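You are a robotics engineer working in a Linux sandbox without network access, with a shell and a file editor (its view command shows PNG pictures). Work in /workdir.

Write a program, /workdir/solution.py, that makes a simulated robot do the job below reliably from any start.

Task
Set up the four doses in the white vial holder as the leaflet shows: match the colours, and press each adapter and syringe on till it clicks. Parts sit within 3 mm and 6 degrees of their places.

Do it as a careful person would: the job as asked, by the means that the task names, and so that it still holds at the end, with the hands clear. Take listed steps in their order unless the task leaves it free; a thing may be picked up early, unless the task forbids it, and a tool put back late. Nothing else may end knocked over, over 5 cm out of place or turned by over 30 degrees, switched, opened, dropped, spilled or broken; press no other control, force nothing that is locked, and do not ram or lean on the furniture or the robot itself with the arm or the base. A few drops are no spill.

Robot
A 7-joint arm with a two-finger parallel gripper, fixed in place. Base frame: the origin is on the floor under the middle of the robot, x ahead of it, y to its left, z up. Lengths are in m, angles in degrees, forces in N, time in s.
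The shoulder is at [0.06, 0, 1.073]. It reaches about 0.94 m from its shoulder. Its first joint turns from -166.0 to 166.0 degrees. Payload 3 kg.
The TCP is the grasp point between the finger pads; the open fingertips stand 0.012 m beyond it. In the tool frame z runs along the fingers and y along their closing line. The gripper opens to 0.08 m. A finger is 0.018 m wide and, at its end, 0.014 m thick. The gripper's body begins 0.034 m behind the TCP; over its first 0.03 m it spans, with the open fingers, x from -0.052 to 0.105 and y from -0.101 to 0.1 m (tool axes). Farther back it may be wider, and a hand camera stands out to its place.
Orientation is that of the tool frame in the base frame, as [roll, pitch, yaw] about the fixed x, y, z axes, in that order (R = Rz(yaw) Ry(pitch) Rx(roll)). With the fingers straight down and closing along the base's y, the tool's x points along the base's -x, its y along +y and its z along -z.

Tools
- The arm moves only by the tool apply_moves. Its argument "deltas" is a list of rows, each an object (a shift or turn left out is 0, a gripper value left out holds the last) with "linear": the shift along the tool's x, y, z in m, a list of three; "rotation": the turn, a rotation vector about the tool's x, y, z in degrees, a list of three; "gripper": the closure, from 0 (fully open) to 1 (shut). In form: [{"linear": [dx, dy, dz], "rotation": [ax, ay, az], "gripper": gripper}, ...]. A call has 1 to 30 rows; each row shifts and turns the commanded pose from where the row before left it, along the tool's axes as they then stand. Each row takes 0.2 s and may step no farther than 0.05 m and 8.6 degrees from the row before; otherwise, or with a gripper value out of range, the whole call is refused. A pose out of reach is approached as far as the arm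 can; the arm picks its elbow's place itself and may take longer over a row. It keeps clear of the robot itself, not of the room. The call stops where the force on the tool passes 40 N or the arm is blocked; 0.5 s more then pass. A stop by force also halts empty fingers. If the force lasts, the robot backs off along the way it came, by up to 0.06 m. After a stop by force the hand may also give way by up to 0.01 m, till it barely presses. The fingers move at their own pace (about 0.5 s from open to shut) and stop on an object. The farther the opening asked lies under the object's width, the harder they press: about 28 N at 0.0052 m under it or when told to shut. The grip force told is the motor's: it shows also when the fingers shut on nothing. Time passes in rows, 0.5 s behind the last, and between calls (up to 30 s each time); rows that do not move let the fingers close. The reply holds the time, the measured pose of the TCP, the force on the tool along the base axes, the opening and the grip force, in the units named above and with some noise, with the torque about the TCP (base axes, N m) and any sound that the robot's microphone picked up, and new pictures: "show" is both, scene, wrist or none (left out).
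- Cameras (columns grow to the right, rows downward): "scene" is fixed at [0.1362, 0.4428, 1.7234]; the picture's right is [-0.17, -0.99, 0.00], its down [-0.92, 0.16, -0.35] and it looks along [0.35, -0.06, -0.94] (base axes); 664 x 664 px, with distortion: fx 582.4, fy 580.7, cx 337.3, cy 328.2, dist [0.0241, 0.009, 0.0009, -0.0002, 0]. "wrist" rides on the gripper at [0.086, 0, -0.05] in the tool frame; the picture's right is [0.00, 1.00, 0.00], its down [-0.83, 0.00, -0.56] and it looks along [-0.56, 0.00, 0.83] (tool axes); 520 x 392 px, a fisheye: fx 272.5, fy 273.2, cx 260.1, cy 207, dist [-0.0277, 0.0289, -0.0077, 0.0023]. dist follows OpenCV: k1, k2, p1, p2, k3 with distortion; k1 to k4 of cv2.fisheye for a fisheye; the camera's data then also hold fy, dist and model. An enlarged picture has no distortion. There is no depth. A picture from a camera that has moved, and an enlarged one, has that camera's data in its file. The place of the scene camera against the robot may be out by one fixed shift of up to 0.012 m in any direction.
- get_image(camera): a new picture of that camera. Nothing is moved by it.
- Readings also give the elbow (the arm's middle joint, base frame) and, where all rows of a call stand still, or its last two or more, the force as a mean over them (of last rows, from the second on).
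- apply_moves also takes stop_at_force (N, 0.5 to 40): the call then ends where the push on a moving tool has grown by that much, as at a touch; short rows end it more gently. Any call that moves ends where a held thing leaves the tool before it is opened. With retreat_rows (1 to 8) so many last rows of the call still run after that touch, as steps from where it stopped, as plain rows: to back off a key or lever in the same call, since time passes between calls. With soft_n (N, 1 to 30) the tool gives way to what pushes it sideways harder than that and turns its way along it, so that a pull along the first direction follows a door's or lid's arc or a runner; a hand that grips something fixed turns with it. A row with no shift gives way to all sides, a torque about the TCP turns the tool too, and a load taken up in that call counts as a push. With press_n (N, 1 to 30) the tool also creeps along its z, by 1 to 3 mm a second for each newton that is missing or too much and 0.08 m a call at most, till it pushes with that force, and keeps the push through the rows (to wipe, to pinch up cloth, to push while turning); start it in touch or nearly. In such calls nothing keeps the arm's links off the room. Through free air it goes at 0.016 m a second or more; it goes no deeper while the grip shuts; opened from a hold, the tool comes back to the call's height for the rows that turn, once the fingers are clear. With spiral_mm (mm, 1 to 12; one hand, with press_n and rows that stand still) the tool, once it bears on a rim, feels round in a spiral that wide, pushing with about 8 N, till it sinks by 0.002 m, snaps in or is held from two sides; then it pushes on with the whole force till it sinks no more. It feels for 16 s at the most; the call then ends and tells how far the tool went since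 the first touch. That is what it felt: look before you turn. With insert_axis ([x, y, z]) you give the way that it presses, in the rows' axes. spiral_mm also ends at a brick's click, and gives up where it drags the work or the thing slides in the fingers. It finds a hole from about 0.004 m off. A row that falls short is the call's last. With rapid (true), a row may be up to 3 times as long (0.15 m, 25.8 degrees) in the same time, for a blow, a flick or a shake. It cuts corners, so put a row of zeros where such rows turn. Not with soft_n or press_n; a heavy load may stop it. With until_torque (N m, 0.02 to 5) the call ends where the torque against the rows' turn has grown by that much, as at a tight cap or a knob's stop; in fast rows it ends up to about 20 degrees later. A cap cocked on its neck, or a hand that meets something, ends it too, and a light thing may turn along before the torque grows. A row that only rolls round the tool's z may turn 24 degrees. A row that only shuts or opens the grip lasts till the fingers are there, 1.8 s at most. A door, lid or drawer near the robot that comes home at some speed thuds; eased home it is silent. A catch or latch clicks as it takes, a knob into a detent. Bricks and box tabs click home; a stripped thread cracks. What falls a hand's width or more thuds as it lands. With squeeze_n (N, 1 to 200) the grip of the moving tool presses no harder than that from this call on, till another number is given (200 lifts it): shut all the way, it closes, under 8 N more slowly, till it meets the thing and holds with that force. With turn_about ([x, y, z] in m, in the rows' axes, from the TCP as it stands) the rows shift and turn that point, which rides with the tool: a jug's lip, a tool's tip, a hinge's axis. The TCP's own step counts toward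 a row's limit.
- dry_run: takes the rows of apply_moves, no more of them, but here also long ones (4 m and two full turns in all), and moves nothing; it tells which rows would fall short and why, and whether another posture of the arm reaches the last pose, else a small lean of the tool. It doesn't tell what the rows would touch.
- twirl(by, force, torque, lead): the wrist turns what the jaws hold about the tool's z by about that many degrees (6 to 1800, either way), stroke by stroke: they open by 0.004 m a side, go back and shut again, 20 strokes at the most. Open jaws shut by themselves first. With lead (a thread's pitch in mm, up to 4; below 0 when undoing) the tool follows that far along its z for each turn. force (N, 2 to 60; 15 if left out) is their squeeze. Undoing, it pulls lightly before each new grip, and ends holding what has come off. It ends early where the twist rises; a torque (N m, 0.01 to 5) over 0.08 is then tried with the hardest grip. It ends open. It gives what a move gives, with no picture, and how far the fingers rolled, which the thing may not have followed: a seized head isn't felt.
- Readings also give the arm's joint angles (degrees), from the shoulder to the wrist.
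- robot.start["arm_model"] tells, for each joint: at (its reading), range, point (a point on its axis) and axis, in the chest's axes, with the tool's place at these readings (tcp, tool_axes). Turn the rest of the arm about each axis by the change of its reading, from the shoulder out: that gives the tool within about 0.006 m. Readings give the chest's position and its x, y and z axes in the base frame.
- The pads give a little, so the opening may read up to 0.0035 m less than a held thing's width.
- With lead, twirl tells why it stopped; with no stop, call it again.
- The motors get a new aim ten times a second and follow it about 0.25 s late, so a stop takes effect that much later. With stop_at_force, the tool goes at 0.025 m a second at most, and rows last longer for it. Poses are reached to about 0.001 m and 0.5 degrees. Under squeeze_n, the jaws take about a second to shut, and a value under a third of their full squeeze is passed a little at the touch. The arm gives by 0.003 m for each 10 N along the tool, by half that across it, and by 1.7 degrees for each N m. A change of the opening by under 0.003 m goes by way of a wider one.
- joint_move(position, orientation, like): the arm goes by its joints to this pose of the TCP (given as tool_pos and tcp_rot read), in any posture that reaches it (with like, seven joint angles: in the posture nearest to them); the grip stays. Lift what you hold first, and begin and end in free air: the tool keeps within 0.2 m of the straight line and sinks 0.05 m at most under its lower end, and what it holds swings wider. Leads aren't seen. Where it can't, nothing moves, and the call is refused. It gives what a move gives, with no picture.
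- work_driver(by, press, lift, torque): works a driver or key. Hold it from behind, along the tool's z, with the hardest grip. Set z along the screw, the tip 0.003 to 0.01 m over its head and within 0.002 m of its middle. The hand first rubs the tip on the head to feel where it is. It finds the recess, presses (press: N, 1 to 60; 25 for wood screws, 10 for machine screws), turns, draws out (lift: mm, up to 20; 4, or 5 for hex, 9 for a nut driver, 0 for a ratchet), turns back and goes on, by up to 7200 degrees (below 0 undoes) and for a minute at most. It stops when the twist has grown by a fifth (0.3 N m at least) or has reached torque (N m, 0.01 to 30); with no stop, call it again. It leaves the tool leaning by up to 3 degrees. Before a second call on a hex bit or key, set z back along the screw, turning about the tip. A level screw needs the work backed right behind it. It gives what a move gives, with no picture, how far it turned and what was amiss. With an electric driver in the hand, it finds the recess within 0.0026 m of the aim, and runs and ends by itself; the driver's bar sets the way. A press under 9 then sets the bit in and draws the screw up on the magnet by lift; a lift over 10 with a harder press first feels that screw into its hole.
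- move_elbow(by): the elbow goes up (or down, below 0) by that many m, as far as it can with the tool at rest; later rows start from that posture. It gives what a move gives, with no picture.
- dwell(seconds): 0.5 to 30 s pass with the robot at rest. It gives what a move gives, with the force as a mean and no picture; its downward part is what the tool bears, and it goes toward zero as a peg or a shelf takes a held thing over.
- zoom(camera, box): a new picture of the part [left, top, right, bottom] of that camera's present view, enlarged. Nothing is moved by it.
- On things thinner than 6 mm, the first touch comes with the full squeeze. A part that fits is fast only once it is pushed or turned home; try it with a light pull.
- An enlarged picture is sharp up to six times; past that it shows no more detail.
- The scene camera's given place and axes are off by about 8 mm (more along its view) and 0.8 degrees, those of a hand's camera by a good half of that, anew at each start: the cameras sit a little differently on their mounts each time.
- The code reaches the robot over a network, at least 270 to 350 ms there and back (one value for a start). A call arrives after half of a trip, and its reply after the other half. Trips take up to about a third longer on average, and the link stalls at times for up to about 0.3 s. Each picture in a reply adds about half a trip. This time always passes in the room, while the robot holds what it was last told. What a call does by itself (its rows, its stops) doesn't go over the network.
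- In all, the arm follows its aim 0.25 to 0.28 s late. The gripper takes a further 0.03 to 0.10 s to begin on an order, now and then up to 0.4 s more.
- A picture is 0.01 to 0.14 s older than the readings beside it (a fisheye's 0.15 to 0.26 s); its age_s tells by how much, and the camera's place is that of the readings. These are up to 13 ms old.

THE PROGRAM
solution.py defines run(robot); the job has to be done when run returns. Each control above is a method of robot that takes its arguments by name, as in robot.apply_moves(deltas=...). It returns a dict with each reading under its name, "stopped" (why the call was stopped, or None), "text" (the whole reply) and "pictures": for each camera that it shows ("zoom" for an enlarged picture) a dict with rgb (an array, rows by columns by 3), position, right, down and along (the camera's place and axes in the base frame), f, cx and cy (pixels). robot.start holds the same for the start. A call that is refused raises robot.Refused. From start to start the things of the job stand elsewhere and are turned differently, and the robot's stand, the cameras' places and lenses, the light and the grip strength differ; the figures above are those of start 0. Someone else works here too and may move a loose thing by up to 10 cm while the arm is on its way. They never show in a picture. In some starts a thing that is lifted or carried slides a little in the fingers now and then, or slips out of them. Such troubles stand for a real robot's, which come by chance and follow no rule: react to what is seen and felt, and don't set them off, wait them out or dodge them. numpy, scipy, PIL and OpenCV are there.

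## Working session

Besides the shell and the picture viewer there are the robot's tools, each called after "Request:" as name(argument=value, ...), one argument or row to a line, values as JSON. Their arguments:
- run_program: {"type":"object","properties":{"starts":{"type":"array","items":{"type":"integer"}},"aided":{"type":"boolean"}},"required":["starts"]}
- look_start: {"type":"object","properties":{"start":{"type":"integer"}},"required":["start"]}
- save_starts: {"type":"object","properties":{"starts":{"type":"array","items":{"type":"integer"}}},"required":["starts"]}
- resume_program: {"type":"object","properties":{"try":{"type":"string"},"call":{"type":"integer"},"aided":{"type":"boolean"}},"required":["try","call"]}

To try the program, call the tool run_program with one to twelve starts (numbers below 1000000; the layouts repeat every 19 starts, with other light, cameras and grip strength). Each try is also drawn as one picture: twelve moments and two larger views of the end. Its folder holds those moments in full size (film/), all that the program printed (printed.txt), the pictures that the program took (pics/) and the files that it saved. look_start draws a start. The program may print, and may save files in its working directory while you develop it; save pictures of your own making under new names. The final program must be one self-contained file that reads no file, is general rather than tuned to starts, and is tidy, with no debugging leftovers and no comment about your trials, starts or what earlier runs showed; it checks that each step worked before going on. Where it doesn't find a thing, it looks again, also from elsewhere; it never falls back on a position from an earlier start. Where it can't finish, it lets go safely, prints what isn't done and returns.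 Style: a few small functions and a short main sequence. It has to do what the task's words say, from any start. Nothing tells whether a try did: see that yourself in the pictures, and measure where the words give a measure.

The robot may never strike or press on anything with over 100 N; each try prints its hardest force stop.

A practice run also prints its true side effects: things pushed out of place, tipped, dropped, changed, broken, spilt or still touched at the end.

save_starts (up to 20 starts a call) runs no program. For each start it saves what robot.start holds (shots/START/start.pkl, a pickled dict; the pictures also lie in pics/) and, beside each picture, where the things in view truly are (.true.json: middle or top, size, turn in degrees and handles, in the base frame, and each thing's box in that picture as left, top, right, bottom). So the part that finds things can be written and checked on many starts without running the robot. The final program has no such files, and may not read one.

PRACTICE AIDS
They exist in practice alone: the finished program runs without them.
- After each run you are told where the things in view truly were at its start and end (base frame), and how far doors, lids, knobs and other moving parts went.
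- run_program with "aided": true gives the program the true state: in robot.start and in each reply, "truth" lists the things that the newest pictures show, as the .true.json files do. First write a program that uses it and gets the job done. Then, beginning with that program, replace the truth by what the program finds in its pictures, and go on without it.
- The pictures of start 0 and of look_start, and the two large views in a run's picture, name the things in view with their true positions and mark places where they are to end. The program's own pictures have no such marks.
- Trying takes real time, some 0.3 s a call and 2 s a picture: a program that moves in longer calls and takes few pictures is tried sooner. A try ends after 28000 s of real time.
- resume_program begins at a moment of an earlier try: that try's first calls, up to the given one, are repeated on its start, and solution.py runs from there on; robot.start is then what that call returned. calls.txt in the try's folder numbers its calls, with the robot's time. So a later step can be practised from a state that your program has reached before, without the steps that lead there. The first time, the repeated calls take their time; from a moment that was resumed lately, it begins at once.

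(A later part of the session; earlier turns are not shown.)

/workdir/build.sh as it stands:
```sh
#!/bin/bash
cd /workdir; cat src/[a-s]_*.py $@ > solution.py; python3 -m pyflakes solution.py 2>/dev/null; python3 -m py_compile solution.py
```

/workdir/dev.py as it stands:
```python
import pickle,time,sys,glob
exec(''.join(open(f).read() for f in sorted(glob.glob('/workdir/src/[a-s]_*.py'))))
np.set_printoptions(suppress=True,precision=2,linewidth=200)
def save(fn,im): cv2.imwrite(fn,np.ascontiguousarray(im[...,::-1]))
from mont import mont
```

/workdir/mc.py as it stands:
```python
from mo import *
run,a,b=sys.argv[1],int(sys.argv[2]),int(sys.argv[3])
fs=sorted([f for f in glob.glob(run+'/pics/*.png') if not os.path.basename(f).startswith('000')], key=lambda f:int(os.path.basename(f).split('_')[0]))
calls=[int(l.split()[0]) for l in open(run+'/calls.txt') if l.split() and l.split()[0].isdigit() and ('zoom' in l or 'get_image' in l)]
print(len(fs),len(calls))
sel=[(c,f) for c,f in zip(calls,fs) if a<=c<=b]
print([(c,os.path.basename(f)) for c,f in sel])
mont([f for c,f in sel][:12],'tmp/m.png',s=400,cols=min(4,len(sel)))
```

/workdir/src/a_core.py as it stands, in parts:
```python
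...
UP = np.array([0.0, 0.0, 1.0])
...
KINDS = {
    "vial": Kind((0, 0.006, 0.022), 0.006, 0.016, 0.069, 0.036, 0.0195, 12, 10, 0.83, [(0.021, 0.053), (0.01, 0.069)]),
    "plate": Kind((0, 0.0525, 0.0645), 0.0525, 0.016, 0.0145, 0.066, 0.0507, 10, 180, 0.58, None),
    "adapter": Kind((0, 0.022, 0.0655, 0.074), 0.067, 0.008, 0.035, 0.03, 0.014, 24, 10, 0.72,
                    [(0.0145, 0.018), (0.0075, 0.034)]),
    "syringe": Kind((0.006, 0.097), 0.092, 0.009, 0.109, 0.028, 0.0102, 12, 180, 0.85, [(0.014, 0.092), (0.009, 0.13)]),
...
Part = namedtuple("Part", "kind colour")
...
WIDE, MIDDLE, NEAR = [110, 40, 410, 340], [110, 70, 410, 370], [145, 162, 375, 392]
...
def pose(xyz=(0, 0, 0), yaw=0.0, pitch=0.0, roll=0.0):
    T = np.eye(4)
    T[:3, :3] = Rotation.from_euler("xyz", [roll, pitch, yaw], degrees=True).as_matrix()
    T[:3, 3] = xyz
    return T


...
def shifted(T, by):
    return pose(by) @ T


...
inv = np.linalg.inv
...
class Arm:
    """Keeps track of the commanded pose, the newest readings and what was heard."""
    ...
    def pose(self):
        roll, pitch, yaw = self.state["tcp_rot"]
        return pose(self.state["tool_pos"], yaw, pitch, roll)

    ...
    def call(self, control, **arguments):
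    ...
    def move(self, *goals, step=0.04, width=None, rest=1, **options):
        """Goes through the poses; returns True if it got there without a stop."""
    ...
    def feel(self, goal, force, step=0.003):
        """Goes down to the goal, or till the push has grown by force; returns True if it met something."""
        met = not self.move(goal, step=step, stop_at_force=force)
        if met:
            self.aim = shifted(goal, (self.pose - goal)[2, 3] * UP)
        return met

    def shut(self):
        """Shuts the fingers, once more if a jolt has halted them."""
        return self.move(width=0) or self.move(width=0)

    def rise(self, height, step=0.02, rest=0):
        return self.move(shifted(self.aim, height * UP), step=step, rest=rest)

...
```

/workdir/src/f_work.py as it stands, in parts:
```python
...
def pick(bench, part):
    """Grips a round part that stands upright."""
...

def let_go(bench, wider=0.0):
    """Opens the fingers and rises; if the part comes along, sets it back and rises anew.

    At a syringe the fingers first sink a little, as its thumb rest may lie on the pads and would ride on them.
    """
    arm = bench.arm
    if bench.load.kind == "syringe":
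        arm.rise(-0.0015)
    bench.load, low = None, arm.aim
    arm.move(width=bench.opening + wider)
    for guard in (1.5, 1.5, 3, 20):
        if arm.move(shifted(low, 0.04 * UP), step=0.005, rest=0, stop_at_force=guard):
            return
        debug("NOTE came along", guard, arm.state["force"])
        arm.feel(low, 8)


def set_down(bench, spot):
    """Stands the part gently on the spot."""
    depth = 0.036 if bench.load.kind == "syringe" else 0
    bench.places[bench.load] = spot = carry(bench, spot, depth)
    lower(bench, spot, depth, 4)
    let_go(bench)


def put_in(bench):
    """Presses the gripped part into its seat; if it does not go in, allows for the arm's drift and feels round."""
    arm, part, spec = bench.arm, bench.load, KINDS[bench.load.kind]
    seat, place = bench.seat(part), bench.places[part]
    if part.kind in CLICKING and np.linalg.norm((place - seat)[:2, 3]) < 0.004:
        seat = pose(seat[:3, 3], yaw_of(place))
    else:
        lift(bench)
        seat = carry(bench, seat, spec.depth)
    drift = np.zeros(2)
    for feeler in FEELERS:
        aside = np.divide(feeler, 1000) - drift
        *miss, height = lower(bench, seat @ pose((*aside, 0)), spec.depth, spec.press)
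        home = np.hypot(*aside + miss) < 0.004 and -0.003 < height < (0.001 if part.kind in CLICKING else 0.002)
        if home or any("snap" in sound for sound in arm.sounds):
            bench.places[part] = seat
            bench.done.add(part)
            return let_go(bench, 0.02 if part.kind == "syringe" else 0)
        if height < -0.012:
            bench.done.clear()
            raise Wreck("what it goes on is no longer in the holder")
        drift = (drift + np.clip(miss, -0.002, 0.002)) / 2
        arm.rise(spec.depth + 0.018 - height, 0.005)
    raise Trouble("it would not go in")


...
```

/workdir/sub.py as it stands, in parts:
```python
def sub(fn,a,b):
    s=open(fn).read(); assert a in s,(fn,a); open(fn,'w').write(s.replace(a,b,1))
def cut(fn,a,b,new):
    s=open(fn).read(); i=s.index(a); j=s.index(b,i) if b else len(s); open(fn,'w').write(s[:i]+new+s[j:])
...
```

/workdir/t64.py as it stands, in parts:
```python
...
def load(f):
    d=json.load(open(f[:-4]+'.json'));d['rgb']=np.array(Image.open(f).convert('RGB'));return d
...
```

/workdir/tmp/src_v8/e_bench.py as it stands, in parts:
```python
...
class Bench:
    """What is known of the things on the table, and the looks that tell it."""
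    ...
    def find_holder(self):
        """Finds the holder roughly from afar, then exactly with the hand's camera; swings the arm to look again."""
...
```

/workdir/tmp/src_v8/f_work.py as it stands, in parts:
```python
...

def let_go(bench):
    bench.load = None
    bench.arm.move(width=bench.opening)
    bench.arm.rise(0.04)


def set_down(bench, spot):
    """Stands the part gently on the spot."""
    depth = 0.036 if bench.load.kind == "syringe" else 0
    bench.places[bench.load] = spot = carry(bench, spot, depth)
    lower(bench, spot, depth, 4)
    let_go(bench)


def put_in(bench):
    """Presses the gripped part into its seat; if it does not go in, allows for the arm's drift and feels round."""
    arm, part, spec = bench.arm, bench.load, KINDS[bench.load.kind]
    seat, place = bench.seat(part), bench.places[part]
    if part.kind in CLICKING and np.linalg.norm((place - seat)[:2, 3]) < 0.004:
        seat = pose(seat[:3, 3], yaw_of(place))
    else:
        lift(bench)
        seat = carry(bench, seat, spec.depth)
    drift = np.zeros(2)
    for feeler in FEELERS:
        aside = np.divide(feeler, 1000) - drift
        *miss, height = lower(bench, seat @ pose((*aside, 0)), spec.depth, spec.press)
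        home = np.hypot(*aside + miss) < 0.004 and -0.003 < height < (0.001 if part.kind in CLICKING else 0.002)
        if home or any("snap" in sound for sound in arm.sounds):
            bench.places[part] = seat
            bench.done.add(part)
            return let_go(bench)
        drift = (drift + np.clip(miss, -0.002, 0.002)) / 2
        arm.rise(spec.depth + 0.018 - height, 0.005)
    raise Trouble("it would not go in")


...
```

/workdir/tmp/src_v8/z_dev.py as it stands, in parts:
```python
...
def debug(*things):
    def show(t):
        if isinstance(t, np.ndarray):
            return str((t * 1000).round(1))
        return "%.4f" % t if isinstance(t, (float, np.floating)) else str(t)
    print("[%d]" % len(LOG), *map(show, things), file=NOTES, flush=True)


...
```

View /workdir/tmp/m.png

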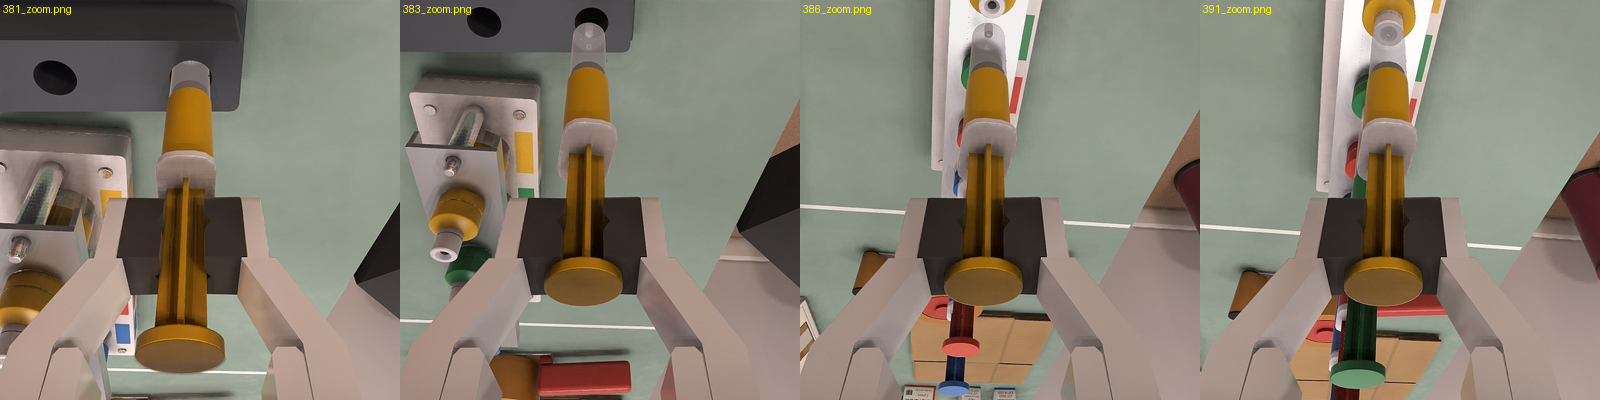

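```bash
cd /workdir; cat > src/y_hook.py <<'E'


def run(robot):
    arm = Arm(robot)
    def show(tag):
        reply = arm.call("zoom", camera="wrist", box=NEAR)
        s = arm.state
        print(tag, s["tool_pos"], s["force"], s.get("mean force"), s["grip_width"], (s.get("stopped") or "")[:30],
              [(t["centre"], t["tilt"]) for t in reply.get("truth", []) if t["name"] == "yellow band syringe"])
    arm.state = arm.call("dwell", seconds=0.5)
    arm.aim = arm.pose
    show("start")
    arm.move(width=0.015, rest=3)
    show("ajar")
    for _ in range(6):
        arm.move(shifted(arm.aim, -0.002 * UP), rest=3)
        show("down")
    arm.move(width=0.048, rest=3)
    show("wide")
    arm.move(shifted(arm.aim, 0.04 * UP), step=0.005, rest=0, stop_at_force=1.5)
    show("up")
E
./build.sh src/y_hook.py
```

```text
(no output)
```

Request:
resume_program(
  try="043_start1024",
  call=349,
  aided=true,
)

```text
start 1024: the program ran to its end; ended at 661 s after 20 calls; force stops 0; side effects: none; picture: runs/044_start1024/film.png
truly, at the start (base frame, m): neck plate middle [0.427, 0.453, 0.746], turned -43.0 degrees; blue band vial middle [0.243, 0.53, 0.775], turned 133.0 degrees; red band vial middle [0.121, 0.487, 0.775], turned -74.0 degrees; green band vial middle [0.274, 0.6, 0.775], turned -180.0 degrees; yellow band vial middle [0.2, 0.468, 0.775], turned -37.0 degrees; blue vial adapter middle [0.277, 0.315, 0.757], turned 31.0 degrees; blue band syringe middle [0.559, 0.29, 0.811], turned -41.0 degrees; red vial adapter middle [0.293, 0.253, 0.757], turned 180.0 degrees; red band syringe middle [0.488, 0.205, 0.811], turned -41.0 degrees; green vial adapter middle [0.211, 0.279, 0.757], turned -127.0 degrees; green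 band syringe middle [0.525, 0.248, 0.811], turned -41.0 degrees; yellow vial adapter middle [0.193, 0.391, 0.757], turned 58.0 degrees; yellow band syringe middle [0.45, 0.162, 0.811], turned -41.0 degrees; syringe stand middle [0.505, 0.226, 0.76], turned -40.0 degrees; left spill locker door middle [0.842, 0.156, 0.925], turned to 0.0 degrees (shut 0.0, open 105.0)
truly, at the end (base frame, m): neck plate middle [0.352, 0.366, 0.799], turned -45.0 degrees; blue band vial middle [0.285, 0.432, 0.781], turned 133.0 degrees; red band vial middle [0.329, 0.388, 0.781], turned -61.0 degrees; green band vial middle [0.274, 0.6, 0.775], turned -180.0 degrees; blue vial adapter middle [0.285, 0.432, 0.824], turned 31.0 degrees; blue band syringe middle [0.286, 0.432, 0.897], turned -44.0 degrees; red vial adapter middle [0.329, 0.388, 0.824], turned 178.0 degrees; red band syringe middle [0.33, 0.388, 0.897], turned -45.0 degrees; green vial adapter middle [0.373, 0.345, 0.822], turned -128.0 degrees; green band syringe middle [0.373, 0.345, 0.895], turned -45.0 degrees; yellow vial adapter middle [0.417, 0.3, 0.824], turned 109.0 degrees; yellow band syringe middle [0.418, 0.301, 0.897], turned -36.0 degrees; syringe stand middle [0.505, 0.226, 0.76], turned -40.0 degrees; dose leaflet middle [0.499, 0.635, 0.873], turned -53.0 degrees
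truly, parts that move: left spill locker door turns from 0 (shut) to 105 (open) degrees: 0 at the start, 0 to 0 on the way, 0 at the end
start [0.4175, 0.3011, 0.9448] [0.7, 0.6, 2.6] [0.89, 0.29, 2.82] 0.0101  [([0.417, 0.3, 0.897], 1)]
ajar [0.4168, 0.3008, 0.9431] [0.5, 0.8, 0.5] [0.19, -0.12, 0.5] 0.0153  [([0.417, 0.3, 0.897], 1)]
down [0.4169, 0.3008, 0.9412] [-0.8, 0.7, 0.0] [0.14, 0.15, 0.15] 0.0153  [([0.417, 0.3, 0.897], 1)]
down [0.4169, 0.3007, 0.9391] [-0.3, 1.2, 0.3] [-0.47, -0.24, -0.12] 0.0153  [([0.417, 0.3, 0.897], 1)]
down [0.4169, 0.3006, 0.9372] [-0.5, 1.0, -1.1] [0.2, -0.03, 0.09] 0.0153  [([0.417, 0.3, 0.897], 1)]
down [0.4161, 0.3002, 0.9353] [0.0, 0.0, 0.0] [-0.18, -0.01, 0.11] 0.0153  [([0.417, 0.3, 0.897], 1)]
down [0.4162, 0.3002, 0.9339] [-0.2, 0.1, 1.7] [0.09, 0.13, 1.71] 0.0154  [([0.417, 0.3, 0.897], 1)]
down [0.4164, 0.3005, 0.9338] [0.0, -0.3, 5.1] [-0.08, 0.02, 4.43] 0.0153  [([0.417, 0.3, 0.897], 1)]
wide [0.4164, 0.3004, 0.9339] [0.3, -0.3, -1.2] [0.0, 0.31, 0.56] 0.0481  [([0.418, 0.301, 0.897], 1)]
up [0.4167, 0.2996, 0.9714] [0.4, 0.2, -0.4] None 0.0481  [([0.418, 0.301, 0.897], 1)]
```

```bash
cd /workdir; cat > src/y_hook.py <<'E'


def run(robot):
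    bench = Bench(Arm(robot))
    arm = bench.arm
    bench.find_holder()
    part = Part("syringe", 3)
    def truth():
        reply = arm.call("zoom", camera="wrist", box=NEAR)
        return [(t["centre"], t["tilt"]) for t in reply.get("truth", []) if t["name"] == "yellow band syringe"]
    pick(bench, part)
    base = arm.aim
    for k in range(20):
        ajar = (0.0135, 0.015, 0.014, 0.016)[k % 4]
        lower_by = 0.004 * (k // 4 % 2)
        arm.move(shifted(base, -lower_by * UP), width=0.028)
        arm.shut()
        arm.move(shifted(base, 0.021 * UP), step=0.01)
        if k < 8:
            arm.move(width=ajar, rest=2)
            arm.shut()
        else:
            arm.call("apply_moves", deltas=[{"gripper": 1 - ajar / 0.08, "linear": [0, 0, -0.004]}, {"gripper": 1}, {}])
            arm.aim = arm.pose
        w = arm.width
        t0 = truth()
        z = arm.pose[2, 3]
        arm.feel(shifted(base, 0.005 * UP), 4)
        arm.move(width=0.022, rest=3)
        print(k, ajar, lower_by, w, "slid", round(1000 * (z - t0[0][0][2] - 0.044), 1), "open", truth(), arm.state["mean force"])
E
./build.sh src/z_dev.py src/y_hook.py; cat src/y_drop.py
```

```text
DROP = []
real_call = Arm.call


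def dropping_call(self, control, **arguments):
    rows = arguments.get("deltas", [])
    if DROP and len(rows) > 4 and rows[-2] == {} and self.state["grasp_force"] > 10:
        k = int(DROP.pop() * (len(rows) - 3))
        rows = rows[:k + 2]
        rows[k] = dict(rows[k], gripper=1 - (self.width + 0.012) / 0.08)
        real_call(self, control, deltas=rows)
        reply = real_call(self, control, deltas=[{"gripper": 1}])
        reply["stopped"] = "dropped for practice"
        return reply
    return real_call(self, control, **arguments)


Arm.call = dropping_call
```

Request:
run_program(
  starts=[1024],
  aided=true,
)

```text
start 1024: the program ran to its end; ended at 299 s after 202 calls; force stops 0; side effects: none; picture: runs/045_start1024/film.png
truly, at the start (base frame, m): neck plate middle [0.427, 0.453, 0.746], turned -43.0 degrees; blue band vial middle [0.243, 0.53, 0.775], turned 133.0 degrees; red band vial middle [0.121, 0.487, 0.775], turned -74.0 degrees; green band vial middle [0.274, 0.6, 0.775], turned -180.0 degrees; yellow band vial middle [0.2, 0.468, 0.775], turned -37.0 degrees; blue vial adapter middle [0.277, 0.315, 0.757], turned 31.0 degrees; blue band syringe middle [0.559, 0.29, 0.811], turned -41.0 degrees; red vial adapter middle [0.293, 0.253, 0.757], turned 180.0 degrees; red band syringe middle [0.488, 0.205, 0.811], turned -41.0 degrees; green vial adapter middle [0.211, 0.279, 0.757], turned -127.0 degrees; green band syringe middle [0.525, 0.248, 0.811], turned -41.0 degrees; yellow vial adapter middle [0.193, 0.391, 0.757], turned 58.0 degrees; yellow band syringe middle [0.45, 0.162, 0.811], turned -41.0 degrees; syringe stand middle [0.505, 0.226, 0.76], turned -40.0 degrees; left spill locker door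 middle [0.842, 0.156, 0.925], turned to 0.0 degrees (shut 0.0, open 105.0)
truly, at the end (base frame, m): neck plate middle [0.427, 0.453, 0.746], turned -43.0 degrees; blue band vial middle [0.243, 0.53, 0.775], turned 133.0 degrees; red band vial middle [0.121, 0.487, 0.775], turned -74.0 degrees; green band vial middle [0.274, 0.6, 0.775], turned -180.0 degrees; yellow band vial middle [0.2, 0.468, 0.775], turned -37.0 degrees; blue vial adapter middle [0.277, 0.315, 0.757], turned 31.0 degrees; blue band syringe middle [0.559, 0.29, 0.811], turned -42.0 degrees; red vial adapter middle [0.293, 0.253, 0.757], turned 180.0 degrees; red band syringe middle [0.484, 0.206, 0.811], turned -42.0 degrees; green vial adapter middle [0.211, 0.279, 0.757], turned -127.0 degrees; green band syringe middle [0.522, 0.248, 0.811], turned -42.0 degrees; yellow vial adapter middle [0.193, 0.391, 0.757], turned 58.0 degrees; yellow band syringe middle [0.449, 0.163, 0.811], turned -13.0 degrees; syringe stand middle [0.503, 0.227, 0.76], turned -42.0 degrees; left spill locker door middle [0.842, 0.156, 0.925], turned to 0.0 degrees (shut 0.0, open 105.0)
truly, parts that move: left spill locker door turns from 0 (shut) to 105 (open) degrees: 0 at the start, 0 to 0 on the way, 0 at the end
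0 0.0135 0.0 0.0162 slid 20.9 open [([0.449, 0.163, 0.811], 2)] [0.04, 0.0, 0.05]
1 0.015 0.0 0.0165 slid 19.6 open [([0.448, 0.163, 0.811], 2)] [-0.15, 0.08, -0.03]
2 0.014 0.0 0.0165 slid 20.6 open [([0.45, 0.163, 0.811], 0)] [-0.1, 0.03, 0.42]
3 0.016 0.0 0.0102 slid 12.0 open [([0.45, 0.162, 0.811], 0)] [0.0, 0.26, 0.04]
4 0.0135 0.004 0.0165 slid 15.5 open [([0.45, 0.162, 0.811], 0)] [-0.02, -0.07, 0.23]
5 0.015 0.004 0.0158 slid 18.5 open [([0.451, 0.161, 0.811], 2)] [-0.01, 0.0, 0.0]
6 0.014 0.004 0.0164 slid 13.5 open [([0.452, 0.16, 0.811], 4)] [-0.22, 0.18, -0.27]
7 0.016 0.004 0.0099 slid 12.1 open [([0.453, 0.16, 0.811], 4)] [-0.04, 0.01, 0.06]
8 0.0135 0.0 0.0163 slid 21.5 open [([0.452, 0.161, 0.811], 4)] [0.12, 0.1, 0.14]
9 0.015 0.0 0.0094 slid -0.7 open [([0.452, 0.159, 0.82], 5)] [0.09, 0.23, -0.01]
10 0.014 0.0 0.0166 slid 21.0 open [([0.451, 0.161, 0.811], 4)] [-0.17, -0.12, 0.2]
11 0.016 0.0 0.0151 slid 23.2 open [([0.451, 0.161, 0.811], 4)] [0.0, -0.34, -0.05]
12 0.0135 0.004 0.0163 slid 23.2 open [([0.451, 0.162, 0.811], 4)] [0.0, -0.11, -0.12]
13 0.015 0.004 0.0164 slid 21.5 open [([0.45, 0.162, 0.811], 3)] [0.04, 0.05, 0.22]
14 0.014 0.004 0.0097 slid 12.4 open [([0.449, 0.161, 0.811], 4)] [0.1, -0.01, -0.05]
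15 0.016 0.004 0.0164 slid 20.8 open [([0.451, 0.162, 0.811], 4)] [0.18, -0.05, -0.19]
16 0.0135 0.0 0.0161 slid 21.4 open [([0.451, 0.162, 0.811], 4)] [0.11, -0.03, -0.17]
17 0.015 0.0 0.0161 slid 23.2 open [([0.45, 0.163, 0.811], 5)] [0.2, 0.08, 0.15]
18 0.014 0.0 0.0163 slid 21.6 open [([0.449, 0.163, 0.811], 3)] [0.09, -0.35, 0.2]
19 0.016 0.0 0.0157 slid 20.8 open [([0.449, 0.163, 0.811], 3)] [0.07, 0.19, -0.25]
```

```bash
cd /workdir; cat > e25.py <<'E'
from sub import *
cut(F,'def let_go(bench','def set_down','''def let_go(bench):
    """Opens the fingers and rises; if the part comes along, sets it back and tries anew.

    The thumb rest of a syringe that has slid can stick in a pad, so the loosened fingers first slide down off it.
    """
    arm, kind, start = bench.arm, bench.load.kind, bench.arm.aim
    bench.load, slid = None, max(inv(bench.held)[2, 3] - KINDS[kind].grip, 0)
    for deeper in (0.003, 0.009, 0.015):
        if kind == "syringe":
            arm.move(width=0.015)
            arm.feel(shifted(start, -(slid + deeper) * UP), 30)
            debug("  slid down", slid, (arm.pose - start)[2, 3], arm.state["force"], arm.state["stopped"])
        arm.move(width=bench.opening)
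        if arm.move(shifted(start, 0.04 * UP), step=0.005, rest=0, stop_at_force=1.5):
            return
        debug("NOTE came along", deeper, arm.state["force"])
        arm.feel(start, 8)
    arm.rise(0.04)


''')
sub(F,'return let_go(bench, 0.02 if part.kind == "syringe" else 0)','return let_go(bench)')
E
python e25.py; python mc.py runs/043_start1026 130 162; python t31.py runs/043_start1026 142 148; cat src/c_parts.py src/b_sight.py
```

```text
79 79
[(133, '159_zoom.png'), (136, '163_zoom.png'), (143, '170_zoom.png'), (145, '173_zoom.png'), (150, '178_wrist.png'), (152, '181_wrist.png'), (154, '183_wrist.png'), (156, '185_wrist.png'), (158, '187_wrist.png'), (160, '189_wrist.png'), (162, '192_wrist.png')]
142 1  aim [442.2 489.  815.5] pos [443.  488.4 815.8] [-179.9, -0.1] F [0.2, -0.1, -0.4] 0.0508 38.9  
144 5  aim [442.2 489.  825.5] pos [442.9 488.5 825.7] [-179.9, -0.1] F [0.0, 0.3, -1.0] 0.0508 38.6  
146 7  aim [465.  465.9 838. ] pos [465.  465.9 838. ] [179.9, 0.2] F [0.0, -0.1, 0.3] 0.0 25.2 stopped in row 7: the held thing left the tool; the commande 
147 3  aim [465.  465.9 878. ] pos [464.9 464.9 877.4] [179.8, 0.3] F [0.2, -0.7, -0.3] 0.0 25.3  
148 5  aim [ 465.   465.9 1040. ] pos [ 465.9  464.4 1039.4] [179.8, 0.3] F [0.8, 0.1, -0.4] 0.0 25.6  


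# ---------------------------------------------------------------- the loose parts

def evidence(view, kind, points, pitch):
    """How much the picture looks as if a part stood at each point: by its top, and by each colour."""
    @cache
    def shows(height, out=0.0, angle=0):
        side = put(pose(yaw=angle), unit((view.camera[:3, 3] - points) * [1, 1, 0]))
        spots = points + height * UP + out * side
        return np.where(view.hidden(spots)[..., None], -9, view.project(spots))

    def ring(image, height, inner, outer):
        radius = np.linalg.norm(grid(pose(), outer + pitch, pitch), axis=-1)
        mask = np.clip(np.minimum(outer - radius, radius - (inner or -1)) / pitch + 0.5, 0, 1)
        values = pixels(image, shows(height))
        return mean_over(np.nan_to_num(values), mask) + 0 * values

    def front(image, height, out):
        return np.mean([pixels(image, shows(height, out, angle)) for angle in (-45, 0, 45)], 0)

    pale, tints = view.pale, view.tints
    if kind == "vial":
        top = np.minimum((ring(pale, 0.0685, 0.0055, 0.009) - ring(pale, 0.0685, 0, 0.003)) / 0.12,
                         (0.25 - ring(view.vivid, 0.0685, 0, 0.009)) / 0.1)
        hues = (front(tints, 0.0375, 0.021) - np.maximum(front(tints, 0.015, 0.021), front(tints, 0.0685, 0.006))) / 0.5
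    elif kind == "adapter":
        dark = np.maximum(ring(pale, 0.034, 0, 0.003), ring(pale, 0.034, 0.009, 0.012))
        top = (ring(pale, 0.034, 0.0048, 0.007) - dark) / 0.15
        hues = (front(tints, 0.018, 0.012) - ring(tints, 0.018, 0.02, 0.024)) / 0.6
    else:
        top = (ring(pale, 0.0915, 0.007, 0.011) - ring(pale, 0.0915, 0.017, 0.021)) / 0.12
        hues = (ring(tints, 0.13, 0, 0.008) - ring(tints, 0.13, 0.011, 0.015)) / 0.7
    return np.clip([top, *np.moveaxis(hues, -1, 0)], -0.3, 1)


def spot_parts(views, kind, frame, reach, pitch=0.002):
    """For each colour, the best score and pose of a part that stands on the frame's plane."""
    if kind == "plate":
        score, plate = spot_plate(views, frame, reach, pitch, range(-90, 90, 2))
        return {None: (score / 0.55, plate)}
    points = grid(frame, reach + 0.03, pitch)
    signs = np.array([evidence(view, kind, points, pitch) for view in views])
    signs = np.maximum(np.nansum(signs, 0), 0) / (np.isfinite(signs).sum(0) + 0.7)
    near = np.abs(put(inv(frame), points)).max(-1) <= reach
    scores = np.sqrt(signs[0] * signs[1:]) * near
    return [(score.max(), pose(points.reshape(-1, 3)[score.argmax()], yaw_of(frame))) for score in scores]


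def merged(views, image_of, height):
    """A function that gives the mean, over the pictures, of a map at points raised by height."""
    def values(points):
        points = points + height * UP
        seen = np.array([np.where(view.hidden(points), np.nan, view.sample(image_of(view), points)) for view in views])
        return np.nansum(seen, 0) / np.maximum(np.isfinite(seen).sum(0), 1)
    return values


def spot_plate(views, frame, reach, pitch, yaws):
    def weights(u, v):
        hole = np.min([np.hypot(u - well, v) for well in WELLS], 0) - 0.0125
        rim = np.maximum(np.abs(u) - 0.141, np.abs(v) - 0.0255)
        plain = (hole > 0.004) & (rim < -0.004)
        return (contrast(np.abs(hole) < 0.8 * pitch, plain) + contrast(np.abs(rim) < 0.8 * pitch, plain)) / 2
    return best_pose([(merged(views, lambda view: view.sharp, PLATE_TOP), weights)], frame, reach, pitch, yaws)


def spot_fallen(views, colour, holder):
    """The best score and pose of a vial that lies on the table, found by its band and the white label under it."""
    def strip(u, v, low, high):
        return (u > low) & (u < high) & (np.abs(v) < 0.016)

    def band(u, v):
        return contrast(strip(u, v, -0.008, 0.008), strip(u, v, -0.03, -0.013), strip(u, v, 0.013, 0.024))

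    def label(u, v):
        return 0.3 * contrast(strip(u, v, -0.028, -0.013), strip(u, v, -0.008, 0.02))

    def beside_holder(image_of):
        values = merged(views, image_of, 0.033)
        return lambda points: values(points) * (np.abs(put(inv(holder), points))[..., :2] > (0.15, 0.047)).any(-1)
    layers = [(beside_holder(lambda view: view.tints[..., colour]), band),
              (beside_holder(lambda view: view.pale * view.covered), label)]
    score, middle = best_pose(layers, holder, 0.34, 0.002, range(0, 360, 10), 0.036)
    return score / 1.3, middle @ pose((-0.037, 0, 0)) @ LYING


def spot_leaflet(views, holder):
    """The middle of the leaflet's foot, with y pointing the way that it leans."""
    def weights(u, v):
        board = (np.abs(u) < 0.21) & (v > 0) & (v < 0.02)
        return contrast(board, (np.abs(u) < 0.225) & (np.abs(v) < 0.02) & ~board)
    layers = [(merged(views, lambda view: view.covered * view.pale, 0), weights)]
    return best_pose(layers, holder @ pose((0, 0.25, 0)), 0.15, 0.003, range(-30, 31), 0.23)


def arc(eye, radius, height, angles):
    """Points of a rim, their angles counted from the eye's side; brighter within and above if radius > 0."""
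    out = np.array([put(pose(yaw=angle), unit(eye * [1, 1, 0])) for angle in angles])
    return np.hstack([abs(radius) * out + height * UP, np.sign(radius) * np.cross(UP, out)])


def sides(eye, radius, low, high):
    """The two edges of a cylinder as the eye sees them; brighter within."""
    limit = np.degrees(np.arccos(min(radius / np.hypot(*eye[:2]), 0.9)))
    points = np.vstack([arc(eye, radius, height, (-limit, limit))[:, :3] for height in np.linspace(low, high, 8)])
    return np.hstack([points, np.sign(np.cross(eye, points) * UP)])


def outlines(view, part, T):
    """Pairs of a map and an outline by which the part can be measured."""
    if part == PLATE:
        rims = [circle([u, 0, PLATE_TOP], 0.0125) for u in WELLS]
        return [(view.rgb, np.vstack(rims + [rectangle([0, 0, PLATE_TOP], 0.282, 0.051, (24, 4))]))]
    colour, eye = view.lens.colours[part.colour], put(inv(T), view.camera[:3, 3])
    strength, front = view.hue @ colour / (colour @ colour), np.linspace(-60, 60, 21)
    if part.kind == "vial":
        band = [arc(eye, 0.0211, 0.0275, front), arc(eye, -0.0211, 0.04675, 0.75 * front),
                sides(eye, 0.0212, 0.03, 0.045)]
        return [(strength, np.vstack(band)), (view.pale, circle([0, 0, 0.0691], 0.00435))]
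    if part.kind == "adapter":
        skirt = [arc(eye, 0.0143, 0.0002, front), sides(eye, 0.01435, 0.001, 0.007), arc(eye, -0.0075, 0.021, front)]
        tops = [arc(eye, 0.0143, 0.0178, front[::2]), arc(eye, 0.0073, 0.0339, np.append(front[::2], 180 + front[::2]))]
        return [(np.minimum(strength, 0.75), np.vstack(skirt)), (view.rgb, np.vstack(tops))]
    band = [arc(eye, 0.0079, 0.0511, front), sides(eye, 0.008, 0.054, 0.072), arc(eye, -0.014, 0.0868, front[::2] / 5)]
    cap = [arc(eye, 0.009, 0.1297, np.append(front, 180 + 1.4 * front)),
           arc(eye, 0.009, 0.1273, (-80, -70, -60, 60, 70, 80))]
    flange = [(np.sign(eye[0]) * x, y, 0.0895, 1, 0, 0)
              for x in np.linspace(-0.002, 0.008, 8) for y in (-0.0084, 0.0084)]
    return [(strength, np.vstack(band)), (view.rgb, np.vstack(cap + flange))]


def fit_part(views, part, T, spread, about=None, reaches=(0.004, 0.002, 0.001)):
    """Sets the part's pose by its outline; returns the share of the outline in view that fits, and the pose.

    The spread tells how far it may be shifted and turned in the frame about, which is its own if none is given.
    """
    about, step = T if about is None else about, np.zeros(6)

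    def moved(x):
        return about @ nudge(x) @ inv(about) @ T

    def misfit(x):
        return np.concatenate([measure(moved(x)) for measure in misfits])
    for reach in reaches:
        shapes = [(view, *pair) for view in views for pair in outlines(view, part, moved(step))]
        misfits = [edges(view, image, moved(step), outline, reach) for view, image, outline in shapes]
        step = solve(misfit, spread, step)
    in_view = sum(np.isfinite(view.sample(view.pale, put(moved(step), outline[:, :3]))).sum()
                  for view, _, outline in shapes)
    return (np.abs(misfit(step)) < 0.0005).sum() / max(in_view, 40), moved(step)


# ---------------------------------------------------------------- matching shapes

def grid(frame, half, pitch):
    """A square of points in the frame's x-y plane."""
    line = np.arange(-round(half / pitch), round(half / pitch) + 1) * pitch
    x, y = np.meshgrid(line, line)
    return put(frame, np.stack([x, y, 0 * x], -1))


def best_of(finds):
    """The pair of a score and a pose that has the best score."""
    return max(finds, key=lambda find: find[0])


def mean_over(image, mask):
    return cv2.filter2D(image.astype(np.float32), -1, (mask / mask.sum()).astype(np.float32))


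def best_pose(layers, frame, reach, pitch, yaws, size=0.17):
    """Slides and turns a flat shape round the frame; returns the best score and its pose.

    Each layer is a function that gives a map's values at points and one that gives the shape's weights.
    """
    points = grid(frame, reach + size, pitch)
    near = np.abs(put(inv(frame), points)).max(-1) <= reach
    images = [values(points).astype(np.float32) for values, _ in layers]
    best = (-np.inf, frame)
    for yaw in yaws:
        u, v, _ = np.moveaxis(grid(pose(yaw=-yaw), size, pitch), -1, 0)
        score = sum(cv2.filter2D(np.nan_to_num(image), -1, weights(u, v).astype(np.float32))
                    for image, (_, weights) in zip(images, layers))
        at = np.unravel_index(np.where(near, score, -np.inf).argmax(), score.shape)
        if score[at] > best[0]:
            best = (score[at], pose(points[at], yaw_of(frame) + yaw))
    return best


def contrast(plus, *minus):
    return plus / plus.sum() - sum(mask / mask.sum() for mask in minus) / len(minus)


def circle(centre, radius, count=32):
    """Points and directions of an outline; the brighter side lies outside, or inside if radius < 0."""
    angle = np.arange(count) * 2 * np.pi / count
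    out = np.stack([np.cos(angle), np.sin(angle), 0 * angle], 1)
    return np.hstack([centre + radius * out, np.cross(out, UP)])


def rectangle(centre, length, breadth, counts=(8, 3)):
    sides = []
    for out in np.array([[0, 1, 0], [0, -1, 0], [1, 0, 0], [-1, 0, 0]]):
        along = np.cross(out, UP)
        for part in np.linspace(-0.8, 0.8, counts[abs(out[0])]):
            sides.append([*(centre + (out + part * along) * [length / 2, breadth / 2, 0]), *along])
    return np.array(sides)


def edges(view, image, T, outline, reach):
    """Seeks the outline, set at pose T, up to reach to either side; returns a measure of misfit.

    The measure takes a new pose and gives each edge point's distance from it, in m at the thing.
    """
    points = put(T, outline[:, :3])
    at = view.project(points)
    along = unit(view.project(put(T, outline[:, :3] + 1e-4 * outline[:, 3:])) - at)
    across = np.stack([along[:, 1], -along[:, 0]], 1)
    scale = view.data["f"] / np.linalg.norm(points - view.camera[:3, 3], axis=1).mean()
    steps = np.arange(-round(2 * reach * scale) - 5, round(2 * reach * scale) + 6) / 2
    line = at[:, None] + steps[:, None] * across[:, None]
    profile = np.mean([pixels(image, line + side * along[:, None]) for side in (-1, 0, 1)], 0)
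    slope = gaussian_filter1d(profile, 1.6, axis=1, order=1, mode="nearest")
    if image.ndim == 3:
        slope = np.linalg.norm(slope, axis=2)
    peak = np.nan_to_num(slope)[:, 4:-4].argmax(1) + 4
    a, b, c = (slope[np.arange(len(peak)), peak + k] for k in (-1, 0, 1))
    seen = (b > 0.008) & (b >= a) & (b >= c)
    offset = steps[peak] + 0.25 * (a - c) / np.minimum(a - 2 * b + c, -1e-9)
    found = at + offset[:, None] * across
    return lambda T: ((view.project(put(T, outline[:, :3])) - found) * across).sum(1)[seen] / scale


def solve(misfit, spread, start=0.0):
    """The best step, each of whose values is expected to lie within its spread; stray edges count for little."""
    def costs(x):
        error = misfit(x * spread) / 2e-4
        return np.append(np.sign(error) * np.sqrt(0.5 * np.log1p(error ** 2)), x)
    return least_squares(costs, start / np.array(spread), method="lm").x * spread


# ---------------------------------------------------------------- the holder

def holder_shape(u, v):
    """Masks of the holder's coloured parts, of its white top and of the table round it."""
    du = np.where(np.abs(u) < 0.124, np.abs(u % 0.062 - 0.031), 1)
    marks = [(np.hypot(du, v) < 0.015 + m) | ((du < 0.02 + m / 2) & (np.abs(v - LABEL) < 0.005 + m / 2))
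             for m in (0, 0.008)]
    within = [(np.abs(u) < 0.145 + m) & (np.abs(v) < 0.042 + m) for m in (-0.002, 0.006, 0.018)]
    return marks[0], within[0] & ~marks[1], within[2] & ~within[1]


def spot_holder(view, frame, reach, pitch, yaws):
    def weights(order):
        return lambda u, v: contrast(*(holder_shape(u, v)[k] for k in order))
    layers = [(lambda points: view.sample(view.pale, points + HOLDER_TOP * UP), weights((1, 0, 2))),
              (lambda points: view.sample(view.vivid, points + HOLDER_TOP * UP), weights((0, 1, 2)))]
    return best_pose(layers, frame, reach, pitch, yaws)


HOLDER_OUTLINE = np.vstack([circle([u, 0, HOLDER_TOP], 0.0215) for u in WELLS]
                           + [rectangle([u, LABEL, HOLDER_TOP], 0.0437, 0.0127) for u in WELLS])


def calibrate(views, holder):
    """Fits the hand camera's mounting error to the pictures; returns the holder's exact pose and the misfit left."""
    lens = views[0].lens
    starts = [spot_holder(view, holder, 0.03, 0.002, range(-4, 5)) for view in views]
    pairs = [(view, T) for view, (score, T) in zip(views, starts) if score > 0.5]
    if len(pairs) < 4:
        return holder, np.inf
    for reach in (0.003, 0.0015, 0.001):
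        misfits = [edges(view, view.pale, T, HOLDER_OUTLINE, reach) for view, T in pairs]

        def misfit(x):
            lens.error = x[6:]
            return np.concatenate([measure(holder @ nudge(x[:6])) for measure in misfits])
        step = solve(misfit, FLAT + [0.004] * 3 + [0.007] * 3)
        rest = np.median(np.abs(misfit(step)))
        holder = holder @ nudge(step[:6])
        pairs = [(view, holder) for view, _ in pairs]
    return holder, rest


def learn_colours(views, holder):
    """Takes white from the holder's top, the four colours from its labels and the table's from beside it."""
    def colour(spots):
        points = put(holder, [(u, v, HOLDER_TOP) for u, v in spots])
        return np.nanmedian([view.sample(np.float32(view.data["rgb"]), points) for view in views], (0, 1))
    lens = views[0].lens
    lens.white = colour([(u, v) for u in (-0.062, 0, 0.062) for v in (-0.015, 0, 0.015, 0.03)])
    lens.colours = chroma(np.array([colour([(u + du, LABEL) for du in (-0.012, 0, 0.012)]) for u in WELLS])
                          / lens.white)
    around = [(u, v) for u in np.arange(-0.2, 0.15, 0.01) for v in np.arange(-0.2, -0.05, 0.01)]
    lens.table = chroma(colour(around) / lens.white)
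```

View /workdir/tmp/m.png

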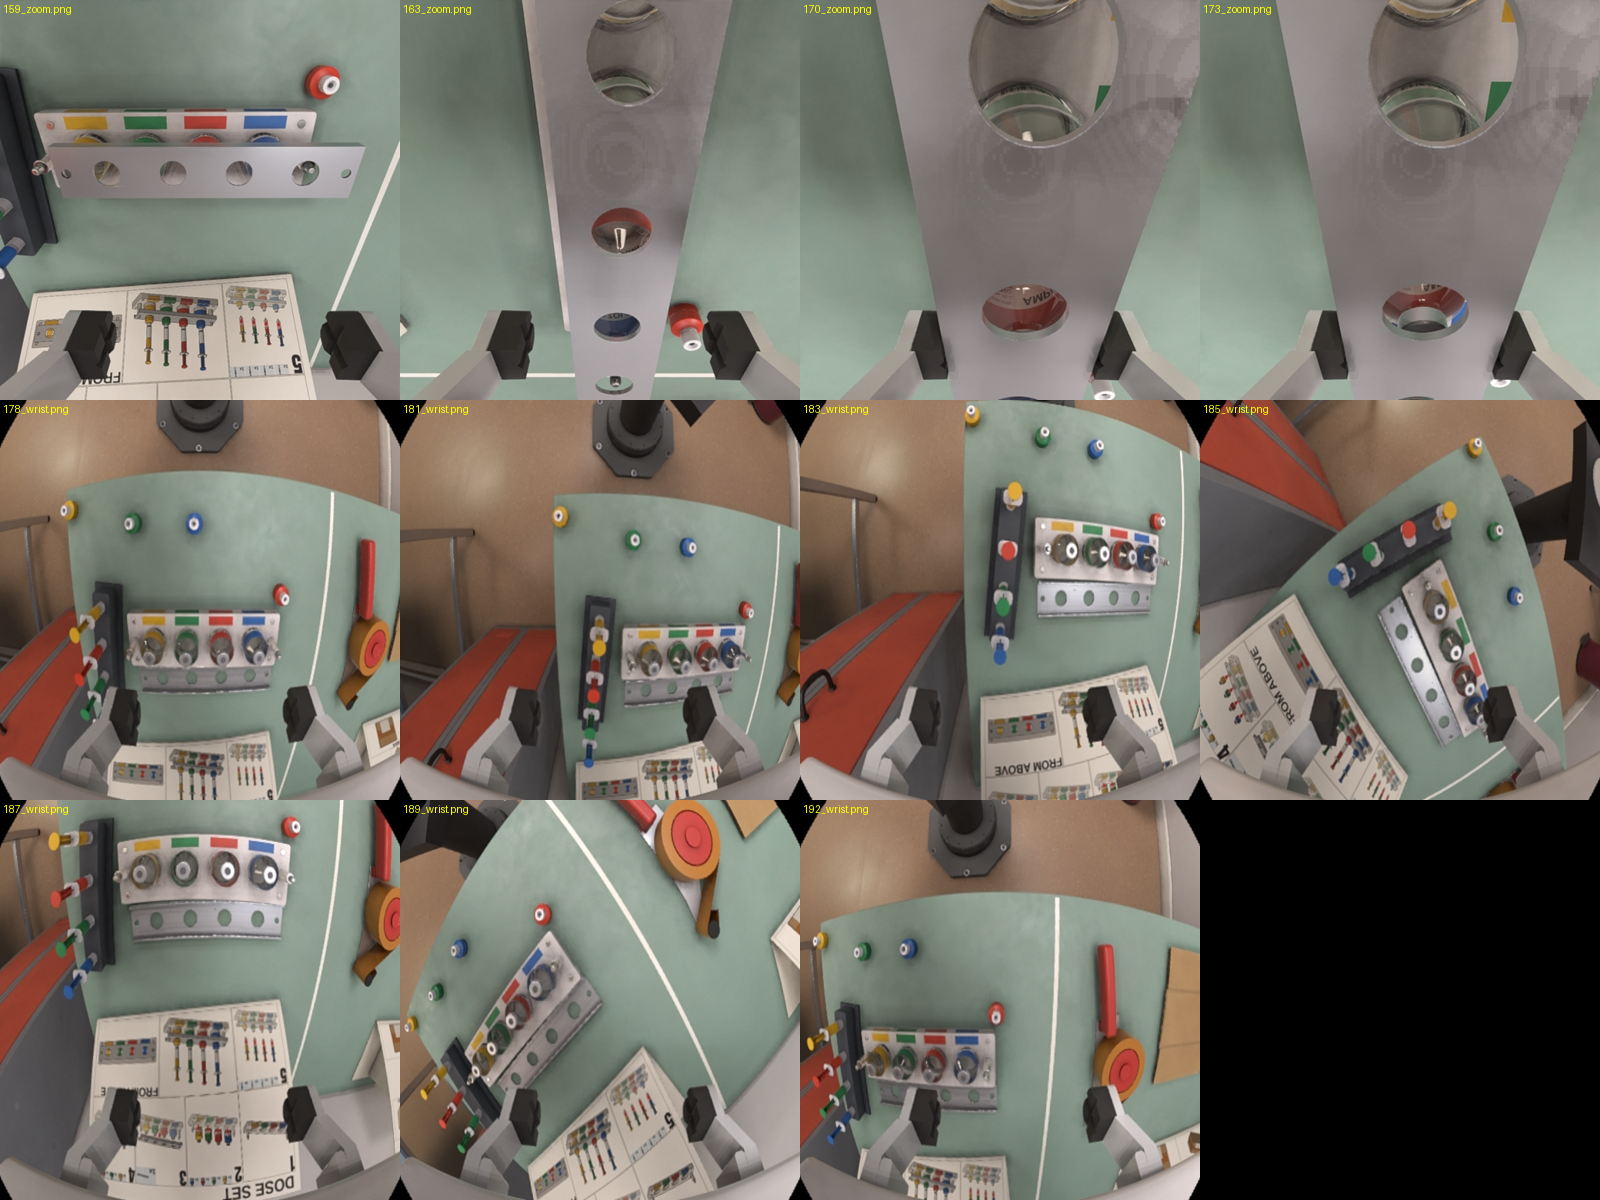

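```bash
cd /workdir; ls -d runs/* | wc -l; for d in runs/0[1-4]*; do if grep -q -E "slipped out|not in the fingers" $d/printed.txt 2>/dev/null; then echo "$d: $(grep -E 'slipped|not in the fingers|Stopped|All four' $d/printed.txt | cut -c1-70 | tr '\n' '|')"; fi; done; echo; grep -h parking runs/03[5-9]*/notes.txt runs/043*/notes.txt | awk '{print $NF}' | sort -n | tr '\n' ' '; ls -d runs/03[5-9]* runs/043* | wc -l
```

```text
175
runs/017_start9: plate None it is not in the fingers|
runs/018_start11: plate None it slipped out|
runs/019_start12: adapter 1 it slipped out|
runs/019_start16: adapter 3 it slipped out|
runs/021_start15: vial 0 it slipped out|
runs/021_start6: vial 0 it slipped out|
runs/022_start49: Trouble with the neck plate: it is not in the fingers.|Stopped: the syringe of dose 1 could not be set. Not done: the syringe|
runs/022_start50: Trouble with the neck plate: it slipped out.|All four doses are set up.|
runs/023_start57: Trouble with the vial of dose 4: it slipped out.|All four doses are set up.|
runs/023_start64: Trouble with the vial of dose 2: it slipped out.|Stopped: the vial of dose 2 could not be set. Not done: the vial of do|
runs/031_start17: Trouble with the vial of dose 1: it slipped out.|
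runs/032_start12: Trouble with the vial of dose 2: it slipped out.|
runs/035_start49: Trouble with the neck plate: it is not in the fingers.|All four doses are set up.|
runs/035_start57: Trouble with the adapter of dose 4: it slipped out.|All four doses are set up.|
runs/036_start92: Trouble with the neck plate: it slipped out.|Trouble with the adapter of dose 3: it slipped out.|All four doses are set up.|
runs/036_start94: Trouble with the vial of dose 4: it slipped out.|All four doses are set up.|
runs/037_start1006: Trouble with the vial of dose 2: it slipped out.|All four doses are set up.|
runs/038_start1003: Trouble with the vial of dose 4: it slipped out.|All four doses are set up.|
runs/043_start1026: Trouble with the neck plate: it slipped out.|Stopped: the neck plate could not be set. Not done: the neck plate, th|

-0.0060 -0.0060 -0.0060 -0.0059 -0.0056 -0.0056 -0.0046 -0.0044 -0.0037 -0.0035 -0.0027 -0.0017 -0.0002 -0.0002 -0.0002 -0.0002 0.0002 0.0026 0.0026 0.0046 0.0052 0.0052 0.0055 0.0097 0.0119 0.0120 0.0120 0.0120 0.0120 0.0120 0.0120 0.0120 0.0120 0.0120 0.0120 0.0120 0.0120 0.0120 0.0120 0.0120 62
```

```bash
cd /workdir; for d in 017_start9 018_start11 022_start49 022_start50 035_start49 036_start92; do echo == $d; f=runs/$d/notes.txt; [ -f $f ] || f=runs/$d/printed.txt; grep -m1 -B9 -A3 -E "plate.*(slipped|not in the fingers)" $f | grep -v -E "stock (adapter|syringe)" | cut -c1-130; done; python rep.py runs/022_start49 runs/022_start50 runs/035_start49 runs/036_start92 2>&1 | grep -E "start|plate moved"
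```

```text
== 017_start9
[86]   held 0.0192 1.0000 [-0.9 -0.5 -1.1] tilt 0.3
[87]   carry -150 0.0172
[89]   held 0.0192 1.0000 [ 0.2 -0.1  0. ] tilt -0.1
[92]   over [ 0.4 -0.2]
[94]   held 0.0192 1.0000 [0.4 0.5 0. ] tilt -0.5
[94]   pressed [-0.1  0.5  0.3] 0.5000 [] [-1.1, -1.2, 2.7]
[98] plate 0.9783 [461.8 481.4 740. ] -40.5901 [-1.1  0.4  0. ]
[98]   across -0.0049
[98]   along 0.0255 94 -1.0000
[105] TROUBLE plate None it is not in the fingers
[122] plate 0.5449
[122] vial []
[122] adapter [0.9, 0.9, 0.9, 0.9]
== 018_start11
[113]   held 0.0429 0.6500 [0.1 0.3 0.2] tilt 0.0
[116]   over [0.1 0.6]
[118]   held 0.0424 0.6600 [0. 0. 0.] tilt -0.0
[118]   pressed [-0.1  0.1  0.2] 0.2000 []
[122] plate 0.8207 [362.4 493.1 804.5] -44.9741 [-1.5 -0.3  0. ]
[122]   across -0.0065
[130]   held 0.0505 0.8600 [ 0.8 -0.3  0.5] tilt 0.1
[131]   carry 0 -0.0020
[132] STOP stopped in row 5: the held thing left the tool; the commanded pose is now the measured one
[132] TROUBLE plate None it slipped out
[147]   stock plate None [0.28, 0.19, 0.18]
== 022_start49
[98]   held 0.0195 0.9900 [ 0.4  0.2 -0.1] tilt -0.5
[98]   pressed [-0.1 -1.   0.1] 0.5000 []
[104]   seated vial 0 0.8400 [-0.5 -0.3  0.1] 1.4000
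[104]   seated vial 1 0.8700 [-0.9  0.7 -0.2] 0.8000
[104]   seated vial 2 0.8200 [0.3 1.3 0.1] 1.9000
[104]   seated vial 3 0.7200 [-0.1  1.6  0.2] 1.4000
[106] plate 0.9565 [462.2 534.6 740. ] -43.1128 [-0.4  0.3  0. ]
[106]   across -0.0111
[106]   along 0.0280 92 0 [-0.   0.  17.5]
[114] TROUBLE plate None it is not in the fingers
[130]   stock plate None [1.08, 0.13, 0.12]
== 022_start50
[120]   over [ 0.4 -0.1]
[122]   held 0.0426 0.7000 [ 0. -0.  0.] tilt -0.0
[122]   pressed [0.1 0.6 0.3] 0.1000 []
[126] plate 0.9728 [441.1 667.6 740. ] -44.6492 [-0.4 -0.5  0. ]
[126]   across 0.0044
[134]   held 0.0509 0.9400 [-0.4  0.5  0.3] tilt -0.1
[135]   weight [0.11, -0.19, -1.42]
[135]   carry 0 0.0183
[136] STOP stopped in row 9: the held thing left the tool; the commanded pose is now the measured one
[136] TROUBLE plate None it slipped out
[151]   stock plate None [1.01, 0.14, 0.14]
== 035_start49
[106]   held 0.0193 0.9800 [0.3 0.6 0.2] tilt -0.2 yaw -0.0 [0. 0. 0.]
[106]   pressed [-0.  -0.7  0.1] 0.3000 []
[112]   seated vial 0 0.8300 0.0015
[112]   seated vial 1 0.8700 0.0013
[112]   seated vial 2 0.7800 0.0024
[112]   seated vial 3 0.7400 0.0021
[115] plate 0.9402 [462.  534.5 740. ] -43.2104 [ 0.8 -1.   0. ]
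[115]   across -0.0112
[115]   along 0.0280 92 0 [-0.   0.  17.5]
[123] TROUBLE plate None it is not in the fingers
[141]   stock plate None [1.05, 0.13, 0.12]
== 036_start92
[132]   pressed [-0.2  0.1  0.5] 0.1000 []
[136] plate 0.7989 [293.9 494.3 804.5] -45.2243 [-0.7  0.7  0. ]
[136]   across 0.0131
[138]   hoverplate 0.7500 [-0.4 -0.4 -0. ] 0.0409
[145]   held 0.0507 0.7500 [-0.7 -0.4  0.1] tilt -0.2 yaw 0.1 [0. 0. 0.]
[146]   weight [-0.07, -0.16, -1.39]
[147]   held 0.0507 0.8000 [ 0.  0. -0.] tilt -0.0 yaw -0.0 [0. 0. 0.]
[147]   carry 0 0.0143
[148] STOP stopped in row 7: the held thing left the tool; the commanded pose is now the measured one
[148] TROUBLE plate None it slipped out
[165]   stock plate None [0.29, 0.46, 0.95]
022_start49 BAD ['blue band syringe 229mm 90deg'] worst [np.float64(228.9), 90] calls 405 t 819.6
   [107] neck plate moved [36. 37.  0.] tilt 0 (last seen 106)
022_start50 OK worst [np.float64(0.7), 1] calls 356 t 682.7
   [136] neck plate moved [  5.   6. -10.] tilt 0 (last seen 135)
035_start49 OK worst [np.float64(1.3), 1] calls 360 t 690.3
   [116] neck plate moved [81. 50.  0.] tilt 0 (last seen 115)
036_start92 OK worst [np.float64(1.5), 1] calls 393 t 796.9
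   [148] neck plate moved [  0.   0. -11.] tilt 0 (last seen 147)
```

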